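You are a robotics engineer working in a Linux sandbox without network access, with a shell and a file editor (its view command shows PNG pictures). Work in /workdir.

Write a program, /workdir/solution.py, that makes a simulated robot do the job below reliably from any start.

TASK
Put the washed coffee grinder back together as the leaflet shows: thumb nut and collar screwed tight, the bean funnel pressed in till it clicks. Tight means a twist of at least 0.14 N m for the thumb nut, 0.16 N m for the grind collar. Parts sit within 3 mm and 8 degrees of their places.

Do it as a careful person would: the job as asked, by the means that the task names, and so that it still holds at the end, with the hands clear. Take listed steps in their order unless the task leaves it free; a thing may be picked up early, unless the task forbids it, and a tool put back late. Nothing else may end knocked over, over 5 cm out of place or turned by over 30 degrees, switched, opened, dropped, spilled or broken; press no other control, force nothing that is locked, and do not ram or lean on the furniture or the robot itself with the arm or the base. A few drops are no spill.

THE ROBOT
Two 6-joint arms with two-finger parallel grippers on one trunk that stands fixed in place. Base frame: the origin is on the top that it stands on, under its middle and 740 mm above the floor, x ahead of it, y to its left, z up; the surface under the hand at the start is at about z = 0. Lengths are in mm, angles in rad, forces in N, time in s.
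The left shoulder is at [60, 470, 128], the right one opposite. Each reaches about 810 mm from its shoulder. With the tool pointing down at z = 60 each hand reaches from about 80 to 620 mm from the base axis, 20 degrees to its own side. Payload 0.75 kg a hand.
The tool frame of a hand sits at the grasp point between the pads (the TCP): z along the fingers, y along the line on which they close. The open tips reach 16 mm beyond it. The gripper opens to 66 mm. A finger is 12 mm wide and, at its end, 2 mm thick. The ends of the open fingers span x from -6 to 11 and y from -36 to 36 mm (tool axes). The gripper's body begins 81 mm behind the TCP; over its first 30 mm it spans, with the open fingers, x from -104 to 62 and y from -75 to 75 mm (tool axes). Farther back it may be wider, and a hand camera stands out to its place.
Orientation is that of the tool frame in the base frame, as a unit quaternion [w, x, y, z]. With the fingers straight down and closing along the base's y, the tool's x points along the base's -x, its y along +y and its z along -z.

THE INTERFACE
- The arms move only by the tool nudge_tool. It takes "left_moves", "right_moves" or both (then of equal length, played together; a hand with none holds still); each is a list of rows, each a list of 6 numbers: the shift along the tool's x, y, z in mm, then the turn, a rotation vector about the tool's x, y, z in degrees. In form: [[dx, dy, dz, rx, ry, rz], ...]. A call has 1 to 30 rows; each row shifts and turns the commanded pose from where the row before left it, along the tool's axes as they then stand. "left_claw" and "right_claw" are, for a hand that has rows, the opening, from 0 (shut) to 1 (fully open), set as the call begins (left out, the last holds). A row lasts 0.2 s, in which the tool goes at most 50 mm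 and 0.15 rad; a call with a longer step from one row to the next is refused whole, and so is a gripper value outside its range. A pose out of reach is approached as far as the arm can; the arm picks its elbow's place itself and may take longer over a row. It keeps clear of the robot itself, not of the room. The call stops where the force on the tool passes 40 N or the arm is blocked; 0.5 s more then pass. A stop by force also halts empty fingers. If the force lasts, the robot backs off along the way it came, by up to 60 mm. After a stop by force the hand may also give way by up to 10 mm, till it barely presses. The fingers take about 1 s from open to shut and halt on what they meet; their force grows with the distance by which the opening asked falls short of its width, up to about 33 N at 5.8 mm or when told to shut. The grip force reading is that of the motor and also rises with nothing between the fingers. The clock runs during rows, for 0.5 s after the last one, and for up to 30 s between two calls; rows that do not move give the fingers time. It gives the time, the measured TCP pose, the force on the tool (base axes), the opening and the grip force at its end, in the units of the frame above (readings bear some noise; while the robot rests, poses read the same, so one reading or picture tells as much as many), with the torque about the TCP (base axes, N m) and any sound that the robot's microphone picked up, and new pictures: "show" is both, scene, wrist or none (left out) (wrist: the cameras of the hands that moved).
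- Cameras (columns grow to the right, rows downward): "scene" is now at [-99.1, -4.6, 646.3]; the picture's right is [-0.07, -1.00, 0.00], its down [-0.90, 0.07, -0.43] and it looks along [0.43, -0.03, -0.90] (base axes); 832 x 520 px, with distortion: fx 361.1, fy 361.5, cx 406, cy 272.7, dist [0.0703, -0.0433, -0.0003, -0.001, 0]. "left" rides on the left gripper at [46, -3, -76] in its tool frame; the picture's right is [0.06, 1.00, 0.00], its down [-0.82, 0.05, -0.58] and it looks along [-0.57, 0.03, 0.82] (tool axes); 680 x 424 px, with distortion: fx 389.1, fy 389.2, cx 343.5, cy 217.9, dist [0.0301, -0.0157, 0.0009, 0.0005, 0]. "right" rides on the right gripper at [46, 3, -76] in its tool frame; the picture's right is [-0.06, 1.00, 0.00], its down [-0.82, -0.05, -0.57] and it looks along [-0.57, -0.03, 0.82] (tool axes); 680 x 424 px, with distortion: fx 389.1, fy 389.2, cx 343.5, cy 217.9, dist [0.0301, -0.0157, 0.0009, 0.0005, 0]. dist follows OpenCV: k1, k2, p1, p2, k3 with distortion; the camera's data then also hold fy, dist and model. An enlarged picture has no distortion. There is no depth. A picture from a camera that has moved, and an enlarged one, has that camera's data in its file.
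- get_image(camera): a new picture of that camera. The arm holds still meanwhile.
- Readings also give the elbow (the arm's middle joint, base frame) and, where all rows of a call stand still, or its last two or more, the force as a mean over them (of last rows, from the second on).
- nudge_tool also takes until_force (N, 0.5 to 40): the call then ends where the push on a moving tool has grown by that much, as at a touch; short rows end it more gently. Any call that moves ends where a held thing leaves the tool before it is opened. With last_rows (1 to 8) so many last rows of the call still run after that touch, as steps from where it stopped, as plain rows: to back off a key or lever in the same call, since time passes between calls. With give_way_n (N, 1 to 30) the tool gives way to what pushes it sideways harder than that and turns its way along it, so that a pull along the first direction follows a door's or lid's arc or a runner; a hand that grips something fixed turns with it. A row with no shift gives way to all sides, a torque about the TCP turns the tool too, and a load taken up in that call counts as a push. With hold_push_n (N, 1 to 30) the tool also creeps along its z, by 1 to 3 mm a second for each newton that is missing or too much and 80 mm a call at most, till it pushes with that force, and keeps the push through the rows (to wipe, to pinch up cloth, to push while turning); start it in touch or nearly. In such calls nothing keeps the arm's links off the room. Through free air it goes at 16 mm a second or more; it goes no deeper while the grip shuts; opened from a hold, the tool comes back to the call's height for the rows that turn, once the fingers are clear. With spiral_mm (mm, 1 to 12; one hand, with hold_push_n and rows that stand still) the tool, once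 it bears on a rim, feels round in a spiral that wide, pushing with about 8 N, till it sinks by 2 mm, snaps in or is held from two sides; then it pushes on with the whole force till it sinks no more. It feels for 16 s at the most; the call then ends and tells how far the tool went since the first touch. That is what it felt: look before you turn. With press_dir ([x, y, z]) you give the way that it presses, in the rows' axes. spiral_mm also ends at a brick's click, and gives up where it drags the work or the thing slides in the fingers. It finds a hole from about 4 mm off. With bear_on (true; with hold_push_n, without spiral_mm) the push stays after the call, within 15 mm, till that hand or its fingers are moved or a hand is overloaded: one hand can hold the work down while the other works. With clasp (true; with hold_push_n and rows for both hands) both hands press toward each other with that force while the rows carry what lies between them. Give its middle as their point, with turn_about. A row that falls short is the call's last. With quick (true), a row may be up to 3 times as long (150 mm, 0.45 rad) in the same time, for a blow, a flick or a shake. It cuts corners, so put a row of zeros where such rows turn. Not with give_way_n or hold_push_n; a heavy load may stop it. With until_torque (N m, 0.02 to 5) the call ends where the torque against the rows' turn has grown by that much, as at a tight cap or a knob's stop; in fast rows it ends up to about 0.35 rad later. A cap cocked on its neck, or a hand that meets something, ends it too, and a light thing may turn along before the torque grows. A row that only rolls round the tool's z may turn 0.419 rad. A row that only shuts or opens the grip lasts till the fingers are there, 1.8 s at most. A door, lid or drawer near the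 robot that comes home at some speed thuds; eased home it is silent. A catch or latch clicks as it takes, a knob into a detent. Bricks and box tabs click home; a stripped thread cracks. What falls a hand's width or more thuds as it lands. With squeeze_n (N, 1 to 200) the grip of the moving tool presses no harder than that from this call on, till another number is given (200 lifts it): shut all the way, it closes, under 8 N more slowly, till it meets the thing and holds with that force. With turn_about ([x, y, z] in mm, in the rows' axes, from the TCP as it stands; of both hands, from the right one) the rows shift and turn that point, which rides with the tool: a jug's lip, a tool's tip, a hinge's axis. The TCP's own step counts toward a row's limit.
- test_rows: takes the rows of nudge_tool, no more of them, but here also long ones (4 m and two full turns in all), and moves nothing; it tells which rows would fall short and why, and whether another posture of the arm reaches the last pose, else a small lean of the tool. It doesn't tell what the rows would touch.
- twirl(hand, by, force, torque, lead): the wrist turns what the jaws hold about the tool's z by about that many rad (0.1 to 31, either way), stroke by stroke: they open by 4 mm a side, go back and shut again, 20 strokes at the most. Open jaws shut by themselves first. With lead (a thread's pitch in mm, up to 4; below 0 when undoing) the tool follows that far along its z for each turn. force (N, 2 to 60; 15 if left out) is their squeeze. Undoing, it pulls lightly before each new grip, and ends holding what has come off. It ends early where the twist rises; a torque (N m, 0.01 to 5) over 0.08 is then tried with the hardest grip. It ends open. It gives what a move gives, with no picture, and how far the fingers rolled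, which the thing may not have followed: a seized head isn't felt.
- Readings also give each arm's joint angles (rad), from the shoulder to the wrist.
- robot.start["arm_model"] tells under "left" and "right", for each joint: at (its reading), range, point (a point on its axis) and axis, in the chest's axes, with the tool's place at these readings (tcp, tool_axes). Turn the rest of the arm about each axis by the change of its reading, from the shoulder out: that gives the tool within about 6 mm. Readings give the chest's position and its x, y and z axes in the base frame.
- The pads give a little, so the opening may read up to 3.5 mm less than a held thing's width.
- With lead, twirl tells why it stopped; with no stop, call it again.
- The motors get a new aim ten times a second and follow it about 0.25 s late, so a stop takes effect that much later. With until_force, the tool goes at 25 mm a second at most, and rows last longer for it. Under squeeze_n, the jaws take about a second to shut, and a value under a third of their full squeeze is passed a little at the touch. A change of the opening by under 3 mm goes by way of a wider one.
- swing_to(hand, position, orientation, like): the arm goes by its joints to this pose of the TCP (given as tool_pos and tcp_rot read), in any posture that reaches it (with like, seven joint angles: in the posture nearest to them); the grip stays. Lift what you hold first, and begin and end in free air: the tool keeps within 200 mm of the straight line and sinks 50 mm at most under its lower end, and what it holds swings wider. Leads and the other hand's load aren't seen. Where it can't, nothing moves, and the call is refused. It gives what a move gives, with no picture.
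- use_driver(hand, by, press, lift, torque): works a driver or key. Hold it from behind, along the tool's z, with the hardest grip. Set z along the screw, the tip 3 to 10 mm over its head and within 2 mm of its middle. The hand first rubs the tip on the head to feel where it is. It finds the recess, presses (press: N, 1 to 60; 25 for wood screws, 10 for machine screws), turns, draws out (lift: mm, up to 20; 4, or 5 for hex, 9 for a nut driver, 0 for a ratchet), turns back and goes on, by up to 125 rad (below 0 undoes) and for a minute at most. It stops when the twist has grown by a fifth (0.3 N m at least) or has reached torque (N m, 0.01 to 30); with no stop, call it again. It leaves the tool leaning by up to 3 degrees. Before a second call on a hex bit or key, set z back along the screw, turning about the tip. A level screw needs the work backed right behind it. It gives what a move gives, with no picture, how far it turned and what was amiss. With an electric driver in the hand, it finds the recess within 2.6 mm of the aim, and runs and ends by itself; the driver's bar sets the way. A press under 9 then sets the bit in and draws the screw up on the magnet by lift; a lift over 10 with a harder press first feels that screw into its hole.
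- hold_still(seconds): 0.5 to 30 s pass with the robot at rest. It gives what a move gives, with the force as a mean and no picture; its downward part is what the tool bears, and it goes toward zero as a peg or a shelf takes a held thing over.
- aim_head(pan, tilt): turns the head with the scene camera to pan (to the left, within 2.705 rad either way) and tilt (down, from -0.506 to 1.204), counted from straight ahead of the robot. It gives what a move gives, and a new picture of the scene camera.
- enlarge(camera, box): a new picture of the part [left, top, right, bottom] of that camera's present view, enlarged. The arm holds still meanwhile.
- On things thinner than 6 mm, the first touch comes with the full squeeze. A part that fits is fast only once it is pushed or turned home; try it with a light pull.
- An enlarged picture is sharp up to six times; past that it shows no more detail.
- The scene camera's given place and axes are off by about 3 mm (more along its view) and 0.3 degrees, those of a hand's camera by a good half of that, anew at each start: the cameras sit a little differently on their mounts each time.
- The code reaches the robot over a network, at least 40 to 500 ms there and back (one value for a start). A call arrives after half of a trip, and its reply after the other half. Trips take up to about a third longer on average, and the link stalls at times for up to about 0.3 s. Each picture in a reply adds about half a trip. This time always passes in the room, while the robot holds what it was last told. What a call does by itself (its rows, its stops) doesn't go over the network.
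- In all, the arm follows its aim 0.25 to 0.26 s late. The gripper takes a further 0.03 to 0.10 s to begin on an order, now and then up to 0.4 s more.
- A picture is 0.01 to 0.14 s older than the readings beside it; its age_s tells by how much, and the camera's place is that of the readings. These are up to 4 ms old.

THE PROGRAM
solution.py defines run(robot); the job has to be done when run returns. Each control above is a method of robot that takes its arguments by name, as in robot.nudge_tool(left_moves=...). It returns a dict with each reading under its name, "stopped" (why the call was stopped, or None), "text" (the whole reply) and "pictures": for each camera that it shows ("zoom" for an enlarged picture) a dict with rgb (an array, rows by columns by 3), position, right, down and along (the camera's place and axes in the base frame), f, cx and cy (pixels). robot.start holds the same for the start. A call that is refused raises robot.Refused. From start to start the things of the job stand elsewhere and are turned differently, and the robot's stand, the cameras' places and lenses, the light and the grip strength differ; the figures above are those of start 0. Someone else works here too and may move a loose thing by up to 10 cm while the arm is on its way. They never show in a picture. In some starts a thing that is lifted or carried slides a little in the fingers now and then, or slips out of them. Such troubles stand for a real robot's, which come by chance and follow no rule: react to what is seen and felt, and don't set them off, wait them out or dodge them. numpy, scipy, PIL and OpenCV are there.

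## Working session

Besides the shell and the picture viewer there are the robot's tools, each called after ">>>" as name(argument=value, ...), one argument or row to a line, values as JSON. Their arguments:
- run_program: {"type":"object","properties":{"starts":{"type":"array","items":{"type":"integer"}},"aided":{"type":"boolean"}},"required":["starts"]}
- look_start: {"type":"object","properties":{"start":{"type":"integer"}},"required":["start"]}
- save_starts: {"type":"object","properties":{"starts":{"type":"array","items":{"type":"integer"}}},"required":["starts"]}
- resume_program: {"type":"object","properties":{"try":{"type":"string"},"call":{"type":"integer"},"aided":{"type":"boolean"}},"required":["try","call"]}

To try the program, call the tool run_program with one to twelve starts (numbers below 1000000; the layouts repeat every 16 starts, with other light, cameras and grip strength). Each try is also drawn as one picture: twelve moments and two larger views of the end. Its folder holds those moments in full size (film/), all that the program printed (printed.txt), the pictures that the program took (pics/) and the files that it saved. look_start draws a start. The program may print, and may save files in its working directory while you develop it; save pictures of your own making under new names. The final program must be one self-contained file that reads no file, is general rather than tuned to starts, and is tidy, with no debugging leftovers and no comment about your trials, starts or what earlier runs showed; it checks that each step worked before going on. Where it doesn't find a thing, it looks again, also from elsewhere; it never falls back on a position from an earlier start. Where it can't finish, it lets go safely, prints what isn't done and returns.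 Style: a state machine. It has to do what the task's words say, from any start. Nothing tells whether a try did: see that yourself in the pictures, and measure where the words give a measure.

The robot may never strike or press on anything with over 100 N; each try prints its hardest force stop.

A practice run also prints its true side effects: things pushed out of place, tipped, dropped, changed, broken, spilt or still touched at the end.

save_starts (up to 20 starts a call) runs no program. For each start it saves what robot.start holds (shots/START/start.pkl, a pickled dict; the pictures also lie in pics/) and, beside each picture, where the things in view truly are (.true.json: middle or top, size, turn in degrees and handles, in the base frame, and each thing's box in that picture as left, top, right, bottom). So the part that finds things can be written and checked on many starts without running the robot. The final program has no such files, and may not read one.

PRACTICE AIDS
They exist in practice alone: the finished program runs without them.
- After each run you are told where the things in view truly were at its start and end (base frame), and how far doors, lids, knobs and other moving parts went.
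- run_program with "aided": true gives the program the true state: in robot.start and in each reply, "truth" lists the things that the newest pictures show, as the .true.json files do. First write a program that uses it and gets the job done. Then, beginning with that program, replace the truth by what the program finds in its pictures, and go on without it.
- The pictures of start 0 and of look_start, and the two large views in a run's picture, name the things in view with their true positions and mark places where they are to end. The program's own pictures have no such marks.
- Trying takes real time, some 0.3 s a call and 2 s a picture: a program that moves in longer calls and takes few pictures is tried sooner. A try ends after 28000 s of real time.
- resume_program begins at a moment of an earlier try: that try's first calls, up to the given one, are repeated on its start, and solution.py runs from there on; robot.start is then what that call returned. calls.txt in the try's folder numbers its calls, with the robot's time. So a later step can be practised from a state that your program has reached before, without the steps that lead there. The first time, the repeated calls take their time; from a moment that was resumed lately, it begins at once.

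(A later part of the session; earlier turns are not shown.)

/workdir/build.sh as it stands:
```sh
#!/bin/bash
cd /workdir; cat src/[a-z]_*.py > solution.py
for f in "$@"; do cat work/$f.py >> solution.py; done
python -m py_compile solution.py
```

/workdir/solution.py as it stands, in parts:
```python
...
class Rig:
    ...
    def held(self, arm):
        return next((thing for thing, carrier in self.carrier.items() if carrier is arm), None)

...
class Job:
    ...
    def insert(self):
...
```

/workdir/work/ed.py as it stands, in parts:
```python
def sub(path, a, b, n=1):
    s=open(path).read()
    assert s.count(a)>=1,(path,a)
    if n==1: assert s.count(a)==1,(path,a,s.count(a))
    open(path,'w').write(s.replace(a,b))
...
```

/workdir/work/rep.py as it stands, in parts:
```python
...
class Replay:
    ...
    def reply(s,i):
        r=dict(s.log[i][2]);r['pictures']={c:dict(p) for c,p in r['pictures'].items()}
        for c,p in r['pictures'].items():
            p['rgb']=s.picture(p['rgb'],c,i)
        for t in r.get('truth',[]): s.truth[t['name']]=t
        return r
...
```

```bash
cd /workdir && cat src/g_rig.py
```

```text
# ---------------------------------------------------------------- moving and looking

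STILL = [0.0] * 6
HAND_BOXES = [((-32, 32), (-75, 75), (-104, -80)), ((-106, -58), (-23, 23), (-140, -90)),
              ((-62, 25), (-28, 28), (-215, -100)), ((34, 62), (-12, 12), (-102, -72))]


class Trouble(Exception):
    """A step did not go as planned."""


def rod(a, b, radius):
    """A square bar from a to b."""
    side = unit(np.cross(b - a, (0.01, 0.02, 1)))
    up = unit(np.cross(side, b - a))
    corners = np.array([side + up, side - up, -side - up, up - side]) * radius
    return Block(a + corners, b + corners, drawn=False)


def colours_along(view, at, radius, z, angles):
    """Log colours of what a view shows of an arc about the axis of a pose."""
    points = apply(at, np.c_[radius * np.cos(angles), radius * np.sin(angles), 0 * angles + z])
    columns, rows = np.round(view.project(points[view.sees(points)])).astype(int).T
    return np.log(view.rgb[rows, columns] + 6.0)


def underside_mark(view, part, at):
    """Above 0 if a view shows the ring burr's red face or the collar's scale where a pose has it; below 0 if not."""
    eye = apply(inv(at), view.pose[:3, 3])
    if part is RING:
        redness = colours_along(view, at, 18.6, 0, TURNS) @ (1, -2, 1)
        return np.percentile(redness, 35) - 0.46 if unit(eye)[2] < -0.3 and len(redness) > 8 else 0.0
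    shades = colours_along(view, at, part.radius, 6, np.arctan2(eye[1], eye[0]) + np.arange(-45, 45) * DEG).mean(1)
    in_sight = norm(eye[:2]) - part.radius > 0.2 * norm(eye) and len(shades) > 40
    return np.percentile(shades[3:-3] - np.maximum(shades[:-6], shades[6:]), 90) - 0.23 if in_sight else 0.0


class Rig:
    """The robot, and the belief about where its hands and the things truly are."""

    def __init__(self, robot):
        self.robot, self.reply = robot, robot.start
        self.arms = [Arm(side, robot.start) for side in ("left", "right")]
        self.belief = Belief()
        self.carrier = {}
        self.latched = False
        self.lenses = {arm: View(robot.start["pictures"][arm.side]) for arm in self.arms}
        self.overview = View(robot.start["pictures"]["scene"])
        self.belief.put("scene", np.eye(4), spread([2.5, 2.5, 4], 0.35))
        for arm in self.arms:
            place = arm.jacobian(np.array([1, 0.2, 1.2, 0, 1.6, 0]))[:3] / 7
            self.belief.put(arm.side, np.zeros(6), inv(np.diag(OFFSET_SPREAD ** -2) + place.T @ place))
            mount = inv(arm.forward(arm.joints)) @ self.lenses[arm].pose
            self.belief.put((arm.side, "camera"), mount, spread(2.0, 0.22))

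    def call(self, control, **arguments):
        reply = getattr(self.robot, control)(**arguments)
        if "left_tool_pos" in reply:
            self.reply = reply
            for sound in re.findall("snap|click|pop", str(reply.get("heard"))):
                self.latched = sound != "pop"
            for arm in self.arms:
                before = arm.joints
                arm.read(reply)
                self.belief.loosen(arm.side, np.diag(OFFSET_DRIFT ** 2) * norm(arm.joints - before))
        return reply

    # Poses in the room, as believed.

    def tool(self, arm, q=None):
        return arm.forward((arm.joints if q is None else q) + self.belief[arm.side])

    def joints_for(self, arm, tool):
        return arm.inverse(tool) - self.belief[arm.side]

    def where(self, thing):
        carrier = self.carrier[thing]
        if carrier is None:
            return self.belief[thing]
        return (self.tool(carrier) if isinstance(carrier, Arm) else self.where(carrier)) @ self.belief[thing]

    def note(self, thing, at, cov, carrier=None):
        self.carrier[thing] = carrier
        self.belief.put(thing, at, cov)

    def forget(self, thing):
        self.carrier.pop(thing, None)

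    def hand_over(self, thing, carrier, cov):
        """From now on a thing moves with an arm, with another thing, or (None) not at all."""
        def measure():
            if carrier is None:
                return self.where(thing)
            return inv(self.tool(carrier) if isinstance(carrier, Arm) else self.where(carrier)) @ self.where(thing)

        self.belief.derive(thing, measure, cov)
        self.carrier[thing] = carrier

    def other(self, arm):
        return self.arms[arm is self.arms[0]]

    def held(self, arm):
        return next((thing for thing, carrier in self.carrier.items() if carrier is arm), None)

    # Moving.

    def nudge(self, arm, rows, **options):
        """Plays rows on one arm; False if the robot stopped or fell short of them."""
        reply = self.call("nudge_tool", **{arm.side + "_moves": rows}, **options)
        if not (reply["stopped"] or any("out of reach" in key for key in reply)):
            return True
        arm.halt()
        if "left the tool" in str(reply["stopped"]):
            self.forget(self.held(arm))
            raise Trouble("a part slipped out of the fingers")
        return False

    def drive(self, arm, path, pace=45, free=True):
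        """Plays a path of joint angles, through free air or in touch with something."""
        start = arm.joints
        rows = arm.rows(arm.lead(path), pace) + [STILL]
        if not all(self.nudge(arm, rows[k:k + 30]) for k in range(0, len(rows), 30)):
            raise Trouble("the arm was stopped")
        if free:
            arm.learn_sag(np.abs(arm.joints - start)[:5].max())

    def straight(self, arm, goal, start=None):
        """Joint angles along the straight line of the tool to a pose."""
        start = self.tool(arm) if start is None else start
        step = to_twist(inv(start) @ goal)
        count = int(max(norm(step[:3]) / 12, norm(step[3:]) / 0.1)) + 1
        shares = np.r_[min(0.5, 1.5 / (norm(step[:3]) + 1e-6)), np.arange(1, count + 1) / count]
        return [self.joints_for(arm, start @ from_twist(step * share)) for share in shares]

    def slide(self, arm, goal, pace=12, free=True):
        self.drive(arm, self.straight(arm, goal), pace, free)

    def bear(self, arm, depth=0.0):
        """Aims so many mm under the tool, with no push against the joints' friction that a jolt could set free."""
        arm.slid = arm.holding(self.joints_for(arm, raised(self.tool(arm), -depth)))
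        if not self.nudge(arm, arm.rows([arm.slid], 4) + [STILL]):
            raise Trouble("the arm was stopped")

    def settle(self, arm, goal, point, level, height, tries=5, pace=12):
        """Moves until a point of the tool is where the pose `goal` has it."""
        for _ in range(tries):
            miss = apply(self.tool(arm), point) - apply(goal, point)
            turn = norm(to_twist(inv(goal) @ self.tool(arm))[3:])
            if norm(miss[:2]) < level and abs(miss[2]) < height and turn < 0.8 * DEG:
                break
            self.slide(arm, goal, pace)

    def roll(self, arm, by, **options):
        """Turns only the last joint, clockwise; False if the robot stopped early."""
        count = int(abs(by) / 0.4) + 1
        ran = self.nudge(arm, [[0, 0, 0, 0, 0, by / count / DEG]] * count + [STILL] * 2, **options)
        if ran:
            arm.aim = arm.aim + (0, 0, 0, 0, 0, arm.sign * by)
            arm.slid = np.r_[arm.slid[:5], arm.holding(arm.joints)[5]]
        return ran

    def twist(self, arm):
        """The twist with which the hand turns something clockwise."""
        return -arm.forward(arm.joints)[:3, 2] @ self.reply[arm.side + "_moment"]

    def set_gap(self, arm, gap, squeeze=200):
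        claw = {arm.side + "_claw": float(np.clip(gap / FULL_GAP, 0, 1))}
        if not self.nudge(arm, [STILL], squeeze_n=squeeze, **claw):
            raise Trouble("the fingers were stopped")

    # Looking.

    def hand_view(self, arm):
        self.nudge(arm, [STILL], show="wrist")
        view, q = View(self.reply["pictures"][arm.side]), arm.joints
        view.camera = lambda: self.tool(arm, q) @ self.belief[arm.side, "camera"]
        view.cover = lambda: Group((finger_cover(arm.gap), self.tool(arm, q)))
        self.belief.loosen(arm.side, np.eye(6) * 3e-4 ** 2)
        return view

    def scene_view(self, picture):
        view = View(picture)
        given = view.pose
        view.camera = lambda: given @ self.belief["scene"]
        view.cover = lambda: Group(*[self.arm_cover(arm) for arm in self.arms], POLE)
        return view

    def aim_head(self, pan, tilt):
        self.overview = self.scene_view(self.call("aim_head", pan=pan, tilt=tilt)["pictures"]["scene"])
        return self.overview

    def enlarge(self, middle, width):
        size = np.array([self.overview.width, self.overview.height])
        half = size * width / size[0] / 2
        middle = np.clip(middle, half, size - half)
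        window = np.round(np.r_[middle - half, middle + half]).astype(int).tolist()
        return self.call("enlarge", camera="scene", box=window)["pictures"]["zoom"]

    def close_view(self, point):
        """An enlarged picture of the scene around a point."""
        return self.scene_view(self.enlarge(self.overview.project(point), self.overview.width / 3.2))

    def wide_view(self, points, zoom=2.5):
        """One sharp picture of the scene around many points, put together from enlarged ones."""
        over = self.overview
        pixels = over.project(points).clip(0, (over.width, over.height))
        low, span = pixels.min(0), np.ptp(pixels, axis=0)
        width = 1.06 * max(span[0] / 3, span[1] / 2 * over.width / over.height)
        tiles = [self.enlarge(low + span * (u, v), width) for u in (1 / 6, 1 / 2, 5 / 6) for v in (1 / 4, 3 / 4)]
        focal, (cx, cy) = zoom * over.focal[0], zoom * (over.centre - low)
        canvas = np.empty((*(zoom * span[::-1]).astype(int), 3), np.uint8)
        canvas[:] = np.median(tiles[3]["rgb"], (0, 1))
        for tile in tiles:
            scale = focal / tile["f"]
            warp = np.array([[scale, 0, cx - scale * tile["cx"]], [0, scale, cy - scale * tile["cy"]]])
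            cv2.warpAffine(np.ascontiguousarray(tile["rgb"]), warp, canvas.shape[1::-1], canvas,
                           borderMode=cv2.BORDER_TRANSPARENT)
        return self.scene_view({**tiles[0], "rgb": canvas, "f": focal, "cx": cx, "cy": cy})

    def arm_cover(self, arm):
        elbow, tool = arm.links(arm.joints + self.belief[arm.side])
        hand = Group(finger_cover(arm.gap), *[box(*b, drawn=False) for b in HAND_BOXES])
        return Group((hand, tool), rod(arm.shoulder, elbow, 45),
                     rod(elbow, apply(tool, (0, 0, -HAND_LENGTH)), 40),
                     (Group(post(105, 0, 25), post(70, 0, 130)), shift(*arm.shoulder[:2], 0)))

    def prepare(self, view, without=()):
        """Puts a view where it is believed to be, with all that may hide things in it."""
        view.pose = view.camera()
        view.blockers = [view.cover()] + [Group((thing.shape, self.where(thing)))
                                          for thing in self.carrier if thing not in without]

    def fit(self, view, shape, place, slack=0.0, turns=(0,)):
        """Fits a shape near the pose that `place` gives."""
        def measure():
            return inv(view.camera()) @ place()

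        cov = self.belief.scatter(measure) + spread(0.15, 0.1) + slack
        fit = search(view, shape, place(), cov, turns=turns)
        fit.learn = lambda: self.belief.learn(measure, inv(view.pose) @ fit.pose, cov, fit.cov)
        return fit

    def match(self, view, shape, place, least):
        """Fits a shape, and learns from it if it is there."""
        fit = self.fit(view, shape, place)
        if fit.holds(least):
            fit.learn()
        return fit.holds(least)

    def locate(self, view, thing, least=None):
        self.prepare(view, [thing])
        return self.match(view, thing.shape, lambda: self.where(thing), least or thing.clarity)

    def follow(self, view, thing, play, least=None):
        """Like locate, for a thing that may have moved by as much as the covariance `play`."""
        self.prepare(view, [thing])
        least = least or thing.clarity
        near, far = (self.fit(view, thing.shape, lambda: self.where(thing), slack) for slack in (0.0, play))
        if far.holds(least) and far.support > near.support + 0.05 and far.found() > near.found():
            self.belief.loosen(thing, play)
            near = far
        if near.holds(least):
            near.learn()
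        return near.holds(least)

    def is_gone(self, view, thing):
        """Whether a view should show a thing well, and does not."""
        self.prepare(view, [thing])
        fit = self.fit(view, thing.shape, lambda: self.where(thing))
        return fit.count >= 40 and not fit.holds(0.24)

    def read_turn(self, view, part):
        """Learns how a round part with a key is turned; False if the view does not tell."""
        self.prepare(view, [part])
        turn, margin = likeliest_turn(view, part.shape, self.where(part), part.period)
        if margin > 3 and abs(turn) > 4 * DEG:
            self.belief.derive(part, lambda: self.belief[part] @ rot_z(turn), spread(0.3, [0, 0, 3]))
            self.locate(view, part, 0.25)
        return margin > 3

    def read_ends(self, view, part):
        """Turns a part end for end, as it lies or stands, if the view shows it better that way."""
        def support(change):
            if part in (RING, COLLAR):
                return underside_mark(view, part, self.where(part) @ change)
            return self.fit(view, part.shape, lambda: self.where(part) @ change, spread(2, 2)).support

        self.prepare(view, [part])
        at, swap = self.where(part), part.flip
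        if has_fallen(at) and not is_upside_down(at):
            swap = inv(at) @ about(apply(at, (0, 0, part.height / 2)), (0, 0, PI)) @ at
        if support(swap) > support(np.eye(4)) + 0.03:
            self.belief.derive(part, lambda: self.belief[part] @ swap, spread(1, 1))
            self.locate(view, part)

    def check_camera(self, arm, view):
        """Learns from the empty fingers how the camera sits on the hand."""
        view.pose, view.blockers = view.camera(), []
        return self.match(view, make_fingers(arm.gap), lambda: self.tool(arm), 0.45)
```

```bash
cd /workdir && grep -n -i -B14 -A6 "slipped" runs/028_start78/trace.txt | cut -c1-260 | head -120; grep -n "left the tool" runs/028_start78/calls.txt | cut -c1-400
```

```text
344-#255 626s    roll -2.85 True tilt 16.5 z 213.6 screwed 3.50 twist -0.04 gap 37.5
345-#255 626s -- regrip
346-#260 634s    gap 0 -> 22.8 21.7 z 211.9
347-#261 636s    bear 2.0 z 211.9 F [4.1, 4.6, 1.5] M [-0.17, 0.01, -0.02] gap 22.8
348-#261 636s -- screw
349-#262 640s    roll 2.64 True tilt 16.5 z 213.5 screwed 3.50 twist 0.03 gap 22.5
350-#262 640s -- wind_back
351-#263 641s    gap 37 -> 36.6 0.1 z 213.6
352-#264 646s    roll -2.85 True tilt 16.6 z 216.6 screwed 4.38 twist -0.02 gap 36.6
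353-#264 646s -- regrip
354-#267 651s    gap 0 -> 22.8 21.6 z 211.2
355-#268 653s    bear 2.0 z 211.3 F [-5.4, -7.7, 0.3] M [0.0, -0.19, -0.01] gap 22.8
356-#268 653s -- screw
357-#269 657s    !! {'stopped': 'stopped in row 16 (right hand): the held thing left the tool; the commanded pose is now the measured one'}
358:#269 657s TROUBLE screw a part slipped out of the fingers
359-#269 657s    TRUTH thumb nut [-0.1 -0.6] [187.0, 201.0] yaw 15.0 tilt 0 | body [380.0, -8.0, 99.0] -89.0 0
360-#269 657s -- recover
361-#270 659s    gap 33 -> 33.0 0.1 z 218.7
362-#271 662s -- choose
363-#271 662s -- survey
364-#279 669s    fit grinder body  0.81 n483 s0 [ 0.  0.  0. -0.  0. -0.]
--
382-#282 690s    seated thumb nut [-0.  -0.1  1.2] tilt 0.1
383-#282 690s    TRUTH thumb nut [-0.1 -0.6] [187.0, 201.0] yaw 15.0 tilt 0 | body [380.0, -8.0, 99.0] -89.0 0
384-#282 690s -- reach_thread
385-#283 693s    gap 43.0 -> 42.9 0.1 z 256.1
386-#285 700s    fit grinder body  0.77 n238 s1 [-0.6  1.2 -0.   0.  -0.1 -0.1]
387-#285 700s    fit thumb nut  0.76 n60 s0 [-0.1  0.1  0.1 -0.1 -0.   0. ]
388-#285 700s    fit thumb nut wide 0.88 n58 s0 [-0.6  0.1  0.5 -0.3  2.2  0. ]
389-#288 706s    seated thumb nut [-0.6 -0.   1.7] tilt 2.4
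390-#288 706s    TRUTH thumb nut [-0.1 -0.6] [187.0, 201.0] yaw 15.0 tilt 0 | body [380.0, -8.0, 99.0] -89.0 0
391-#288 706s -- regrip
392-#292 714s    gap 0 -> 23.1 21.5 z 209.7
393-#293 715s    bear 2.0 z 209.6 F [-1.5, -1.2, -1.1] M [-0.19, -0.12, -0.03] gap 23.1
394-#293 715s -- screw
395-#294 720s    !! {'stopped': 'stopped in row 16 (right hand): the held thing left the tool; the commanded pose is now the measured one'}
396:#294 720s TROUBLE screw a part slipped out of the fingers
397-#294 720s    TRUTH thumb nut [-0.1 -0.6] [186.0, 200.0] yaw 110.0 tilt 0 | body [380.0, -8.0, 99.0] -89.0 0
398-#294 720s -- recover
399-#295 722s    gap 33 -> 33.0 0.2 z 211.8
400-#296 725s -- choose
401-#296 725s -- survey
402-#304 732s    fit grinder body  0.81 n487 s0 [ 0.   0.1 -0.  -0.   0.  -0. ]
--
420-#307 753s    seated thumb nut [-0.1 -0.1  0.8] tilt 0.1
421-#307 753s    TRUTH thumb nut [-0.1 -0.6] [186.0, 200.0] yaw 110.0 tilt 0 | body [380.0, -8.0, 99.0] -89.0 0
422-#307 753s -- reach_thread
423-#308 756s    gap 43.0 -> 42.9 0.1 z 261.1
424-#310 763s    fit grinder body  0.75 n239 s0 [-0.7  0.3 -0.1 -0.1 -0.   0.1]
425-#310 763s    fit thumb nut  0.70 n60 s0 [-0.   0.1  0.1 -0.1  0.1  0. ]
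426-#310 763s    fit thumb nut wide 0.78 n59 s0 [-0.   0.1  0.8 -0.3  0.9  0. ]
427-#312 767s    seated thumb nut [-0.1 -0.   1.6] tilt 0.9
428-#312 767s    TRUTH thumb nut [-0.1 -0.6] [186.0, 200.0] yaw 110.0 tilt 0 | body [380.0, -8.0, 99.0] -89.0 0
429-#312 767s -- regrip
430-#317 777s    gap 0 -> 23.7 22.3 z 208.0
431-#318 779s    bear 2.0 z 208.3 F [-10.5, -14.6, -7.8] M [0.12, -0.21, 0.14] gap 23.4
432-#318 779s -- screw
433-#319 781s    !! {'stopped': 'stopped in row 4 (right hand): the held thing left the tool; the commanded pose is now the measured one'}
434:#319 781s TROUBLE screw a part slipped out of the fingers
435-#319 781s    TRUTH thumb nut [-0.1 -0.6] [186.0, 200.0] yaw 108.0 tilt 0 | body [380.0, -8.0, 99.0] -89.0 0
436-#319 781s -- recover
437-#320 783s    gap 33 -> 33.0 0.0 z 211.2
438-#321 786s -- choose
439-#321 786s -- survey
440-#329 794s    fit grinder body  0.81 n487 s0 [ 0.   0.1 -0.  -0.   0.  -0. ]
--
458-#332 814s    seated thumb nut [ 0.  -0.1  0.7] tilt 0.1
459-#332 814s    TRUTH thumb nut [-0.1 -0.6] [186.0, 200.0] yaw 108.0 tilt 0 | body [380.0, -8.0, 99.0] -89.0 0
460-#332 814s -- reach_thread
461-#333 816s    gap 43.0 -> 42.9 0.0 z 295.0
462-#335 823s    fit grinder body  0.75 n236 s0 [-0.   1.   1.3  0.2 -0.1  0.1]
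463-#335 823s    fit thumb nut  0.74 n61 s0 [-0.1  0.1  0.1 -0.1 -0.   0. ]
464-#335 823s    fit thumb nut wide 0.83 n59 s0 [-0.3  0.1  0.7 -0.6  1.5  0. ]
465-#336 826s    seated thumb nut [-0.2 -0.1  1.4] tilt 1.6
466-#336 826s    TRUTH thumb nut [-0.1 -0.6] [186.0, 200.0] yaw 108.0 tilt 0 | body [380.0, -8.0, 99.0] -89.0 0
467-#336 826s -- regrip
468-#340 833s    gap 0 -> 23.4 22.5 z 209.0
469-#341 835s    bear 2.0 z 209.1 F [-6.3, -8.4, -0.8] M [0.07, -0.2, 0.08] gap 23.4
470-#341 835s -- screw
471-#342 837s    !! {'stopped': 'stopped in row 4 (right hand): the held thing left the tool; the commanded pose is now the measured one'}
472:#342 837s TROUBLE screw a part slipped out of the fingers
473-#342 837s    TRUTH thumb nut [-0.1 -0.6] [186.0, 200.0] yaw 108.0 tilt 0 | body [380.0, -8.0, 99.0] -89.0 0
474-#342 837s -- recover
475-#343 838s    gap 33 -> 33.0 0.1 z 211.7
476-#344 842s -- choose
477-#344 842s -- survey
478-#352 849s    fit grinder body  0.81 n487 s0 [ 0.   0.  -0.   0.  -0.  -0.1]
--
498-#355 870s -- reach_thread
499-#356 872s    gap 43.0 -> 42.9 0.0 z 292.9
500-#358 879s    fit grinder body  0.71 n236 s0 [ 0.9  0.9  1.1  0.2 -0.1 -0.1]
501-#358 879s    fit cone burr  0.62 n14 s0 [ 0.1 -0.  -0.  -0.  -0.   0. ]
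502-#358 879s    fit sweeper wheel  0.62 n89 s0 [-0.1 -0.1  0.   0.  -0.  -0. ]
503-#358 879s    fit thumb nut  0.74 n59 s0 [-0.2 -0.1  0.3 -0.1  0.1  0. ]
504-#358 879s    fit thumb nut wide 0.83 n58 s0 [-0.1 -0.   1.6 -0.3  0.9  0. ]
505-#358 879s    seated thumb nut [ 0. -0.  2.] tilt 1.4
506-#358 879s    TRUTH thumb nut [-0.1 -0.6] [186.0, 200.0] yaw 108.0 tilt 0 | body [380.0, -8.0, 99.0] -89.0 0
507-#358 879s -- regrip
508-#363 889s    gap 0 -> 23.4 22.5 z 208.0
509-#364 891s    bear 2.0 z 208.0 F [-0.8, 0.0, -0.8] M [-0.1, -0.07, 0.1] gap 23.4
510-#364 891s -- screw
511-#365 893s    !! {'stopped': 'stopped in row 4 (right hand): the held thing left the tool; the commanded pose is now the measured one'}
512:#365 893s TROUBLE screw a part slipped out of the fingers
513-#365 893s    TRUTH thumb nut [-0.1 -0.6] [186.0, 200.0] yaw 108.0 tilt 0 | body [380.0, -8.0, 99.0] -89.0 0
514-#365 893s -- recover
515-#366 894s    gap 33 -> 33.0 0.0 z 210.2
516-#367 898s -- choose
517-#367 898s -- survey
518-#375 906s    fit grinder body  0.80 n475 s0 [-0.  -0.  -0.   0.  -0.  -0.1]
--
538-#378 927s -- reach_thread
539-#379 929s    gap 43.0 -> 42.9 0.1 z 340.7
540-#381 936s    fit grinder body  0.73 n240 s0 [-0.6  0.5  1.6  0.1 -0.1  0.1]
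541-#381 936s    fit cone burr  0.83 n14 s0 [ 0.  -0.1 -0.  -0.  -0.  -0. ]
542-#381 936s    fit sweeper wheel  0.58 n88 s0 [-0.  0.  0.  0. -0.  0.]
543-#381 936s    fit thumb nut  0.75 n56 s0 [-0.5 -0.2  0.5 -0.4  0.4  0. ]
544-#381 936s    fit thumb nut wide 0.86 n54 s0 [-0.3  0.   1.8  0.3  0.2  0. ]
545-#382 939s    seated thumb nut [-0.1 -0.1  1.8] tilt 1.0
546-#382 939s    TRUTH thumb nut [-0.1 -0.6] [186.0, 200.0] yaw 108.0 tilt 0 | body [380.0, -8.0, 99.0] -89.0 0
547-#382 939s -- regrip
```

```bash
cd /workdir && cat work/dev.py; cat work/far.py; sed -n 338,352p src/j_job.py; cat src/f_arm.py
```

```text
# ================= DEV HARNESS =================
import pickle, traceback, time
np.set_printoptions(precision=1,suppress=True,linewidth=200)
def tw(T):
    v=to_twist(T);return np.r_[v[:3],v[3:]/DEG]
def truth_pose(t):
    return shift(t['centre'][0],t['centre'][1],t['foot_top_z'][0])@rot_z((t['yaw']+90*(t['name'] in('leaflet','grinder body')))*DEG)
class Spy:
    def __init__(s,robot):
        s.robot=robot;s.start=robot.start;s.Refused=robot.Refused;s.log=[];s.truth={};s.n=0;s.t=0;s.seen=[];s.keep('start',{},s.start)
    def keep(s,name,k,r):
        if r.get('pictures'): s.seen=[t['name'] for t in r.get('truth',[])]
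        for t in r.get('truth',[]): s.truth[t['name']]=t
        s.t=r.get('time',s.t)
        e={a:b for a,b in r.items() if a not in('pictures','text')}
        e['pictures']={c:{a:(b if a!='rgb' else int(np.asarray(b).sum())) for a,b in p.items()} for c,p in r.get('pictures',{}).items()}
        s.log.append((name,k,e))
        odd={a:b for a,b in r.items() if not a.startswith(('left_','right_','chest','head')) and 'allow a turn' not in a and 'it has an f' not in a and a not in('taken','stops so far') and a not in('pictures','text','time','truth','arm_model') and (a!='stopped' or b)}
        if odd and s.n and name=='nudge_tool': say('   !!',{a:b for a,b in odd.items() if not a.startswith('stopped in')})
    def __getattr__(s,name):
        def f(**k):
            s.n+=1
            try: r=getattr(s.robot,name)(**k)
            except s.Refused as e: s.log.append((name,k,str(e)));say('REFUSED',e);raise
            s.keep(name,k,r);return r
        return f
SPY=JOB=None
TRACE=open('trace.txt','w')
def say(*a): print('#%d %.0fs'%(SPY.n,SPY.t),*a,file=TRACE,flush=True)
_fit=Rig.fit
def fit_(s,view,shape,place,slack=0.,**k):
    guess=place();cov=s.belief.scatter(lambda:inv(view.camera())@place())+spread(.15,.1)+slack
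    fit=_fit(s,view,shape,place,slack,**k)
    name=next((t.name for t in s.carrier if t.shape is shape),'fingers')
    d=tw(inv(guess)@fit.pose)
    if not(name=='fingers' and fit.support>.6): say('   fit',name,'wide' if np.any(slack) else '','%.2f n%d s%.0f'%(fit.support,fit.count,fit.surprise),d)
    SPY.log.append(('fit',dict(n=SPY.n,name=name,sum=int(view.rgb.sum()),cam=view.pose,guess=guess,cov=cov,wide=bool(np.any(slack)),pose=fit.pose,support=fit.support,
        things={t.name:s.where(t) for t in s.carrier},held=[t.name for t,c in s.carrier.items() if isinstance(c,Arm)],tools={a.side:(s.tool(a),a.gap) for a in s.arms},truth=dict(SPY.truth),seen=SPY.seen),None))
    return fit
Rig.fit=fit_
def traced(cls,name,after):
    f=getattr(cls,name)
    @functools.wraps(f)
    def g(s,*a,**k):
        r=f(s,*a,**k);after(s,r,*a,**k);return r
    setattr(cls,name,g)
def wrench(s,arm): return 'F',s.reply[arm.side+'_ft_force'],'M',s.reply[arm.side+'_moment'],'gap',arm.gap
traced(Rig,'set_gap',lambda s,r,arm,gap,*a,**k:say('   gap',round(gap,1),'->',arm.gap,s.reply[arm.side+'_gripper_force'],'z %.1f'%s.tool(arm)[2,3]))
traced(Rig,'roll',lambda s,r,arm,*a,**k:say('   roll %.2f'%arm.joints[5],r,'tilt %.1f'%(180-tilt_of(s.tool(arm))/DEG),'z %.1f'%s.tool(arm)[2,3],'screwed %.2f'%JOB.screwed,'twist %.2f'%s.twist(arm),'gap',arm.gap))
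traced(Rig,'read_turn',lambda s,r,*a,**k:r or say('   turn unclear'))
def tell(j,part):
    t=SPY.truth.get(part.name);b=SPY.truth.get('grinder body')
    if t and b and part.name in SPY.seen: say('   TRUTH',part.name,np.array(t['centre'][:2])-apply(truth_pose(b),part.seat[:3,3])[:2],t['foot_top_z'],'yaw',t['yaw'],'tilt',t['tilt'],'| body',b['centre'],b['yaw'],b['tilt'])
traced(Job,'plan',lambda j,r:say('=====',j.part.name,j.arm.side,'at',j.rig.where(j.part)[:3,3],'tilt',round(tilt_of(j.rig.where(j.part))/DEG),'lean',round(j.grip.lean/DEG),'skew',j.grip.skew/DEG,'rest',None if j.rest is None else j.rest[:2,3]))
traced(Job,'sight',lambda j,r:(say('   sighted',j.on_grinder()[:3,3]-j.part.seat[:3,3]*(1,1,0),'doubt %.2f'%j.doubt()),tell(j,j.part)))
traced(Job,'align',lambda j,r:say('   aligned',j.on_grinder()[:3,3]-j.part.seat[:3,3]*(1,1,0)))
traced(Job,'survey',lambda j,r:say('   missing',[p.name for p in j.missing()],LEAFLET in j.rig.carrier))
def state(name):
    f=getattr(Job,name)
    @functools.wraps(f)
    def g(j):
        say('--',name);part=j.todo[0] if j.todo else None
        try: r=f(j)
        except Trouble as e:
            say('TROUBLE',name,e)
            if part: tell(j,part)
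            raise
        if name in('check','reach_thread','inspect') and part in j.rig.carrier:
            at=inv(j.rig.where(BODY))@j.rig.where(part)
            say('   seated',part.name,at[:3,3]-part.seat[:3,3],'tilt %.1f'%(tilt_of(at)/DEG));tell(j,part)
        return r
    setattr(Job,name,g)
for n in 'survey calibrate seek choose tick_off approach hover take set_down carry align insert click_in start_thread blocked let_go reach_thread regrip slacken catch_thread screw wind_back tighten inspect check press_seal recover put_back review finish'.split():
    if hasattr(Job,n): state(n)
def run(robot):
    global SPY,JOB
    if len(robot.start.get('pictures',{}))<3 or 'arm_model' not in robot.start:
        print([k for k in robot.start],list(robot.start.get('pictures',{})))
        robot.start['pictures']={c:robot.get_image(camera=c)['pictures'][c] for c in('scene','left','right')}
        robot.start.setdefault('arm_model',{s:{'point':[0,[60,y,0]]} for s,y in(('left',470),('right',-470))})
    SPY=Spy(robot);JOB=Job(SPY)
    try:
        if 'SETUP' in globals(): SETUP(JOB)
        JOB.run()
    except Exception: print(traceback.format_exc()[-1500:]);say(traceback.format_exc())
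    print('time',SPY.t,'calls',SPY.n)
    if type(robot).__name__!='Replay': pickle.dump(SPY.log,open('log.pkl','wb'))

_drive=Rig.drive
def drive(s,arm,path,pace=45,free=True,**o):
    q0,sag=arm.joints,arm.sag
    _drive(s,arm,path,pace,free,**o);r=True
    SPY.log.append(('drive',dict(side=arm.side,q0=q0,goal=path[-1] if len(path) else q0,aim=arm.aim,sag=sag,q=arm.joints,free=free,ok=r,held=getattr(s.held(arm),'name',None)),None))
    if not free and s.held(arm): say('   push',len(path),JOB.on_grinder()[:3,3]-JOB.part.seat[:3,3]*(1,1,0),*wrench(s,arm))
    return r
Rig.drive=drive
traced(Rig,'bear',lambda s,r,arm,depth=0:say('   bear',depth,'z %.1f'%s.tool(arm)[2,3],*wrench(s,arm)))


# ---- practice: push the grinder 50 mm toward the middle line first (layout 14)
def SETUP(job):
    plan=Job.plan
    def first(j):
        Job.plan=plan
        rig=j.rig;arm=rig.arms[0];j.use(arm)
        b=rig.where(BODY)
        def at(y,z): return b@shift(32,y,z)@downward(-PI/2,56*DEG)@shift(0,0,-15.5)
        rig.locate(j.look_from(at(100,80),60),BODY);b=rig.where(BODY)
        rig.settle(arm,at(70,70),(0,0,15.5),level=1,height=2)
        for k in range(9):
            rig.slide(arm,at(60-[20,40,50,56,62,66,70,74,78][k],70),pace=4,free=False)
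            SPY.get_image(camera='scene');t=SPY.truth['grinder body'];print('## body',t['centre'],t['yaw'],rig.tool(arm)[:3,3])
            if t['centre'][1]<b[1,3]-47: break
        rig.slide(arm,shift(0,40,0)@rig.tool(arm));j.rise(80)
        rig.note(BODY,truth_pose(t),standing(4,2));j.surveyed=False
        return j.choose
    Job.plan=first
        return self.align

    def sight_grinder(self, view):
        """Finds the grinder in a view, also by the parts put in last if it shows too little of itself."""
        seen = False
        for thing in [BODY] + PARTS[:PARTS.index(self.part)][:-3:-1]:
            if not seen or self.doubt() > 0.5:
                seen |= self.rig.locate(view, thing, 0.45)
        return seen

    def doubt(self):
        """How far off sideways the part may be from where it is believed to be over the grinder."""
        return np.sqrt(np.linalg.eigvalsh(self.rig.belief.scatter(self.on_grinder)[:2, :2]).max())

    def sight(self):
# ---------------------------------------------------------------- the arms
# Joints: waist, shoulder, elbow, forearm roll, wrist pitch, wrist roll.

UPPER_ARM, UPPER_BEND = np.hypot(59.55, 300), np.arctan2(59.55, 300)
FOREARM, HAND_LENGTH = 300.0, 199.7
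LAST_LINK = pose([[0, 0, 1], [0, 1, 0], [-1, 0, 0]], (HAND_LENGTH, 0, 0))
JOINT_LOW = np.array([-2.9, -1.6, 0.52, -1.6, 0.25, -2.95])
JOINT_HIGH = np.array([2.9, 1.12, 2.95, 1.6, 2.12, 2.95])
# How far a joint's reading is from the truth, and how that changes as the arm moves.
OFFSET_SPREAD = np.array([30, 20, 20, 50, 50, 50]) * 1e-3
OFFSET_DRIFT = np.array([2, 3, 3, 4, 4, 4]) * 1e-3
# How far a joint stays from its command: by friction, by the weight of each link, and by chance.
STICTION = np.array([1.7, 8, 6.3, 1.8, 2.8, 2.2]) * 1e-3
DROOP = np.array([[0, 15, 0, 0, 0, 0], [0, 7.5, 11, 0, 0, 0], [0, 4, -2.5, 0, 6.3, 0]]) * 1e-3
SAG_SPREAD = np.array([1, 10, 8, 2, 5, 2]) * 1e-3
SAG_DRIFT = np.array([2, 4, 4, 2, 3, 2]) * 1e-3
SAG_NOISE = np.array([1.5, 4, 4, 3, 4, 4]) * 1e-3


def levers(q):
    """How far the upper arm, the forearm and the hand stick out sideways, from -1 to 1."""
    return np.sin([q[1] + UPPER_BEND, q[1] + q[2], q[1] + q[2] + q[4]])


class Arm:
    """Kinematics of one arm, its last readings and the joint angles it is told to hold.

    aim: the command.  slid: the command without the push that overcomes friction.
    The robot does not tell its command, so `aim` is estimated together with the joints' sag.
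    sighted: the joint angles at which a held part's place was last made sure of.
    """

    def __init__(self, side, start):
        self.side, self.sign = side, -1.0 if side == "left" else 1.0
        chest = pose(np.transpose(start["chest axes"]), start["chest position"])
        self.shoulder = apply(chest, start["arm_model"][side]["point"][1])
        self.read(start)
        self.sighted = self.joints
        self.sag, self.cov = np.zeros(6), np.diag(np.r_[SAG_SPREAD ** 2, np.zeros(6)])
        self.halt()

    def links(self, q):
        """The elbow's place and the tool's pose at these joint angles."""
        turn = rot_z(self.sign * q[0])
        lean = q[1] + UPPER_BEND
        elbow = self.shoulder + apply(turn, UPPER_ARM * np.array([np.sin(lean), 0, np.cos(lean)]))
        wrist = shift(*elbow) @ turn @ rot_y(q[1] + q[2] - PI / 2) @ shift(FOREARM, 0, 0)
        return elbow, wrist @ rot_x(self.sign * q[3]) @ rot_y(q[4]) @ rot_x(self.sign * q[5]) @ LAST_LINK

    def forward(self, q):
        return self.links(q)[1]

    def inverse(self, tool):
        """Joint angles for a tool pose; the elbow stays straight where it is out of reach."""
        wrist = tool[:3, 3] - HAND_LENGTH * tool[:3, 2] - self.shoulder
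        heading = np.arctan2(wrist[1], wrist[0])
        cosine = (wrist @ wrist - UPPER_ARM ** 2 - FOREARM ** 2) / (2 * UPPER_ARM * FOREARM)
        bend = np.arccos(np.clip(cosine, -1, 1))
        rise = (np.arctan2(wrist[2], np.hypot(wrist[0], wrist[1]))
                + np.arctan2(FOREARM * np.sin(bend), UPPER_ARM + FOREARM * np.cos(bend)))
        m = (rot_z(heading) @ rot_y(bend - rise))[:3, :3].T @ tool[:3, :3] @ LAST_LINK[:3, :3].T
        return np.array([self.sign * heading, PI / 2 - rise - UPPER_BEND, bend + UPPER_BEND,
                         self.sign * np.arctan2(m[1, 0], -m[2, 0]), np.arccos(np.clip(m[0, 0], -1, 1)),
                         self.sign * np.arctan2(m[0, 1], m[0, 2])])

    def jacobian(self, q):
        """Twists of the tool, in its own frame, for each joint."""
        back = inv(self.forward(q))
        return np.transpose([to_twist(back @ self.forward(q + d)) for d in np.eye(6) * 1e-5]) / 1e-5

    def heading(self, point):
        return np.arctan2(point[1] - self.shoulder[1], point[0] - self.shoulder[0])

    def read(self, reply):
        """Takes a reply's readings; the tool's place makes the rounded joint angles finer."""
        q = np.delete(np.array(reply[self.side + "_joint angles"], float), 2)
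        tool = pose(Rotation.from_quat(np.roll(reply[self.side + "_tcp_rot"], -1)).as_matrix(),
                    reply[self.side + "_tool_pos"])
        scale = np.repeat([0.08, 7e-4], 3)
        jac = self.jacobian(q) / scale[:, None]
        miss = to_twist(inv(self.forward(q)) @ tool) / scale
        self.joints = q + np.linalg.solve(jac.T @ jac + np.eye(6) / 6e-4 ** 2, jac.T @ miss)
        self.gap = reply[self.side + "_finger_gap"]

    def halt(self):
        """Takes in that the robot has set its command to about where the arm is."""
        self.aim, self.slid = self.joints, self.holding(self.joints)
        self.cov[6:, 6:] += spread(3.5, 1.15, self.forward(self.joints))

    def holding(self, q):
        """The command that would hold the joints at these angles if they had no friction."""
        return q + self.sag - levers(q) @ DROOP

    def learn_sag(self, moved):
        """Takes in where the joints came to rest after a move through free air."""
        to_joints = np.linalg.solve(self.jacobian(self.joints), adjoint(inv(self.forward(self.joints))))
        slope, miss = np.hstack([np.eye(6), -to_joints]), self.slid - self.holding(self.joints)
        self.cov[:6, :6] += np.diag(SAG_DRIFT ** 2 * moved + (SAG_NOISE / 3) ** 2)
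        total = slope @ self.cov @ slope.T + np.diag(SAG_NOISE ** 2)
        gain = self.cov @ slope.T @ inv(total) / max(1.0, miss @ inv(total) @ miss / 20)
        step = gain @ miss
        self.cov -= gain @ slope @ self.cov
        self.sag = self.sag + step[:6]
        self.aim, self.slid = self.aim + to_joints @ step[6:], self.slid + to_joints @ step[6:]

    def lead(self, path):
        """Commands that bring the joints along a path in spite of their sag and friction."""
        aims, aim = [], self.aim
        for q in path:
            step = self.holding(q) - self.slid
            friction = STICTION * (1, 1 + levers(q)[0], 1, 1, 1, 1)
            push = np.where(np.abs(step) > 7e-4, np.sign(step) * friction, aim - self.slid)
            self.slid = self.holding(q)
            aim = self.slid + push
            aims.append(aim)
        return aims

    def rows(self, aims, pace):
        """Rows of nudge_tool that take the command through these joint angles."""
        rows = []
        for aim in aims:
            reach = np.abs(aim - self.aim) @ [600, 600, 500, 200, 200, 0]
            step = to_twist(inv(self.forward(self.aim)) @ self.forward(aim))
            count = int(max(norm(step[:3]) / pace, norm(step[3:]) / 0.12, reach / 110)) + 1
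            while True:
                poses = [self.forward(q) for q in np.linspace(self.aim, aim, count + 1)]
                steps = np.array([to_twist(inv(a) @ b) for a, b in zip(poses, poses[1:])])
                if norm(steps[:, :3], axis=1).max() < 48 and norm(steps[:, 3:], axis=1).max() < 0.14:
                    break
                count += 1
            rows += np.c_[steps[:, :3], steps[:, 3:] / DEG].tolist()
            self.aim = aim
        return rows


def in_range(q, spare=0.0):
    return bool((q > JOINT_LOW + spare).all() and (q < JOINT_HIGH - spare).all())


def downward(yaw, lean=0.0):
    """Tool pointing down, leaning toward `yaw`, with its camera on the side away from `yaw`."""
    return rot_z(yaw) @ rot_y(-lean) @ np.diag([-1.0, 1, -1, 1])
```

```bash
cd /workdir && cat work/ed.py && python - <<'E'
import sys; sys.path.insert(0,'work')
from ed import *
sub(G,'''        if "left the tool" in str(reply["stopped"]):''','''        if self.held(arm) and "left the tool" in str(reply["stopped"]):''')
E
./build.sh dev far && grep -n "left the tool" solution.py
```

```text
def sub(path, a, b, n=1):
    s=open(path).read()
    assert s.count(a)>=1,(path,a)
    if n==1: assert s.count(a)==1,(path,a,s.count(a))
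    open(path,'w').write(s.replace(a,b))
J='/workdir/src/j_job.py';G='/workdir/src/g_rig.py';H='/workdir/src/h_plan.py';D='/workdir/src/d_models.py';I='/workdir/src/i_find.py';C='/workdir/src/c_fit.py';F='/workdir/src/f_arm.py';B='/workdir/src/b_shapes.py';A='/workdir/src/a_geom.py';E='/workdir/src/e_belief.py'
1079:        if self.held(arm) and "left the tool" in str(reply["stopped"]):
```

>>> run_program(
  starts=[46,78],
  aided=true,
)

```text
start 46: the program ran to its end; ended at 1329 s after 695 calls; force stops 0; side effects: none; picture: runs/029_start46/film.png
truly, at the start (base frame, mm): dosing cup middle [170.0, -68.0, 31.0], turned 50.0 degrees; grounds chute middle [401.0, 447.0, 22.0], turned 90.0 degrees; sweeper wheel middle [442.0, 168.0, 5.0], turned -159.0 degrees; cone burr middle [207.0, 270.0, 11.0], turned -57.0 degrees; ring burr middle [291.0, 252.0, 12.0], turned 34.0 degrees; silicone seal middle [176.0, 346.0, 5.0], turned -139.0 degrees; finger guard middle [255.0, -227.0, 28.0], turned 151.0 degrees; funnel lid middle [483.0, -315.0, 16.0], turned 36.0 degrees; thumb nut middle [285.0, 184.0, 7.0], turned -116.0 degrees; grind collar middle [443.0, 261.0, 27.0], turned -169.0 degrees; bean funnel middle [535.0, -135.0, 40.0], turned 124.0 degrees; grinder body middle [375.0, 40.0, 99.0], turned -90.0 degrees
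truly, at the end (base frame, mm): dosing cup middle [317.0, -10.0, 47.0], turned 111.0 degrees; grounds chute middle [337.0, -11.0, 121.0], turned -89.0 degrees; ring burr middle [415.0, -9.0, 180.0], turned -89.0 degrees; silicone seal middle [414.0, -9.0, 200.0], turned 100.0 degrees; finger guard middle [415.0, -8.0, 252.0], turned -163.0 degrees; funnel lid middle [413.0, -8.0, 293.0], turned -53.0 degrees; thumb nut middle [415.0, -9.0, 193.0], turned 143.0 degrees; grind collar middle [415.0, -9.0, 188.0], turned 133.0 degrees; bean funnel middle [415.0, -9.0, 245.0], turned 126.0 degrees
## body [375.0, 39.0, 99.0] -90.0 [422.  112.5  74.7]
## body [377.0, 27.0, 99.0] -90.0 [431.9 101.6  72.9]
## body [378.0, 19.0, 99.0] -90.0 [433.8  93.7  72.3]
## body [379.0, 11.0, 99.0] -90.0 [435.4  86.   72.2]
## body [380.0, 8.0, 99.0] -90.0 [436.5  82.5  71.9]
## body [379.0, 4.0, 99.0] -89.0 [436.   78.9  71.5]
## body [380.0, 0.0, 99.0] -89.0 [436.1  74.3  71.6]
## body [380.0, -5.0, 99.0] -89.0 [436.4  70.   72.3]
## body [380.0, -9.0, 99.0] -89.0 [437.2  65.6  72.3]
The dosing cup is in place.
The grounds chute is in place.
The sweeper wheel is in place.
The cone burr is in place.
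The thumb nut withstands 0.32 N m.
The thumb nut is in place.
The ring burr is in place.
The grind collar withstands 0.40 N m.
The grind collar is in place.
The silicone seal is in place.
The bean funnel is in place.
The finger guard is in place.
The funnel lid is in place.
The grinder is put together.
time 1329.3 calls 695

start 78: the program ran to its end; ended at 1917 s after 826 calls; force stops 0; side effects: none; picture: runs/029_start78/film.png
truly, at the start (base frame, mm): dosing cup middle [170.0, -68.0, 31.0], turned 50.0 degrees; grounds chute middle [401.0, 447.0, 22.0], turned 90.0 degrees; sweeper wheel middle [442.0, 168.0, 5.0], turned -159.0 degrees; cone burr middle [207.0, 270.0, 11.0], turned -57.0 degrees; ring burr middle [291.0, 252.0, 12.0], turned 34.0 degrees; silicone seal middle [176.0, 346.0, 5.0], turned -139.0 degrees; finger guard middle [255.0, -227.0, 28.0], turned 151.0 degrees; funnel lid middle [483.0, -315.0, 16.0], turned 36.0 degrees; thumb nut middle [285.0, 184.0, 7.0], turned -116.0 degrees; grind collar middle [443.0, 260.0, 27.0], turned -169.0 degrees; bean funnel middle [535.0, -135.0, 40.0], turned 124.0 degrees; grinder body middle [375.0, 40.0, 99.0], turned -90.0 degrees
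truly, at the end (base frame, mm): dosing cup middle [316.0, -11.0, 47.0], turned 111.0 degrees; grounds chute middle [336.0, -11.0, 121.0], turned -89.0 degrees; ring burr middle [415.0, -10.0, 180.0], turned -89.0 degrees; silicone seal middle [413.0, -10.0, 200.0], turned 95.0 degrees; finger guard middle [415.0, -10.0, 252.0], turned -104.0 degrees; funnel lid middle [414.0, -9.0, 293.0], turned -53.0 degrees; thumb nut middle [414.0, -9.0, 193.0], turned 124.0 degrees; grind collar middle [414.0, -9.0, 188.0], turned 148.0 degrees; bean funnel middle [414.0, -9.0, 245.0], turned 127.0 degrees
## body [375.0, 39.0, 99.0] -90.0 [421.8 116.3  74.4]
## body [377.0, 27.0, 99.0] -90.0 [434.4 105.2  72.7]
## body [378.0, 20.0, 99.0] -90.0 [437.6  98.2  72.1]
## body [379.0, 13.0, 99.0] -90.0 [438.1  91.2  71.8]
## body [379.0, 6.0, 99.0] -90.0 [437.6  84.1  71. ]
## body [379.0, 3.0, 99.0] -90.0 [438.4  81.1  71.2]
## body [379.0, -1.0, 99.0] -89.0 [439.1  77.3  71.1]
## body [379.0, -4.0, 99.0] -89.0 [439.5  74.1  70.9]
## body [380.0, -10.0, 99.0] -89.0 [439.8  69.2  70.4]
The dosing cup is in place.
The grounds chute is in place.
The sweeper wheel is in place.
Trouble: the cone burr is not where it was seen
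Trouble: a part slipped out of the fingers
The cone burr is in place.
The thumb nut withstands 0.37 N m.
The thumb nut is in place.
The ring burr is in place.
The grind collar withstands 0.46 N m.
The grind collar is in place.
The silicone seal is in place.
The bean funnel is in place.
Trouble: the finger guard cannot be put in as it is held
The finger guard is in place.
The funnel lid is in place.
The grinder is put together.
time 1917.0 calls 826
```

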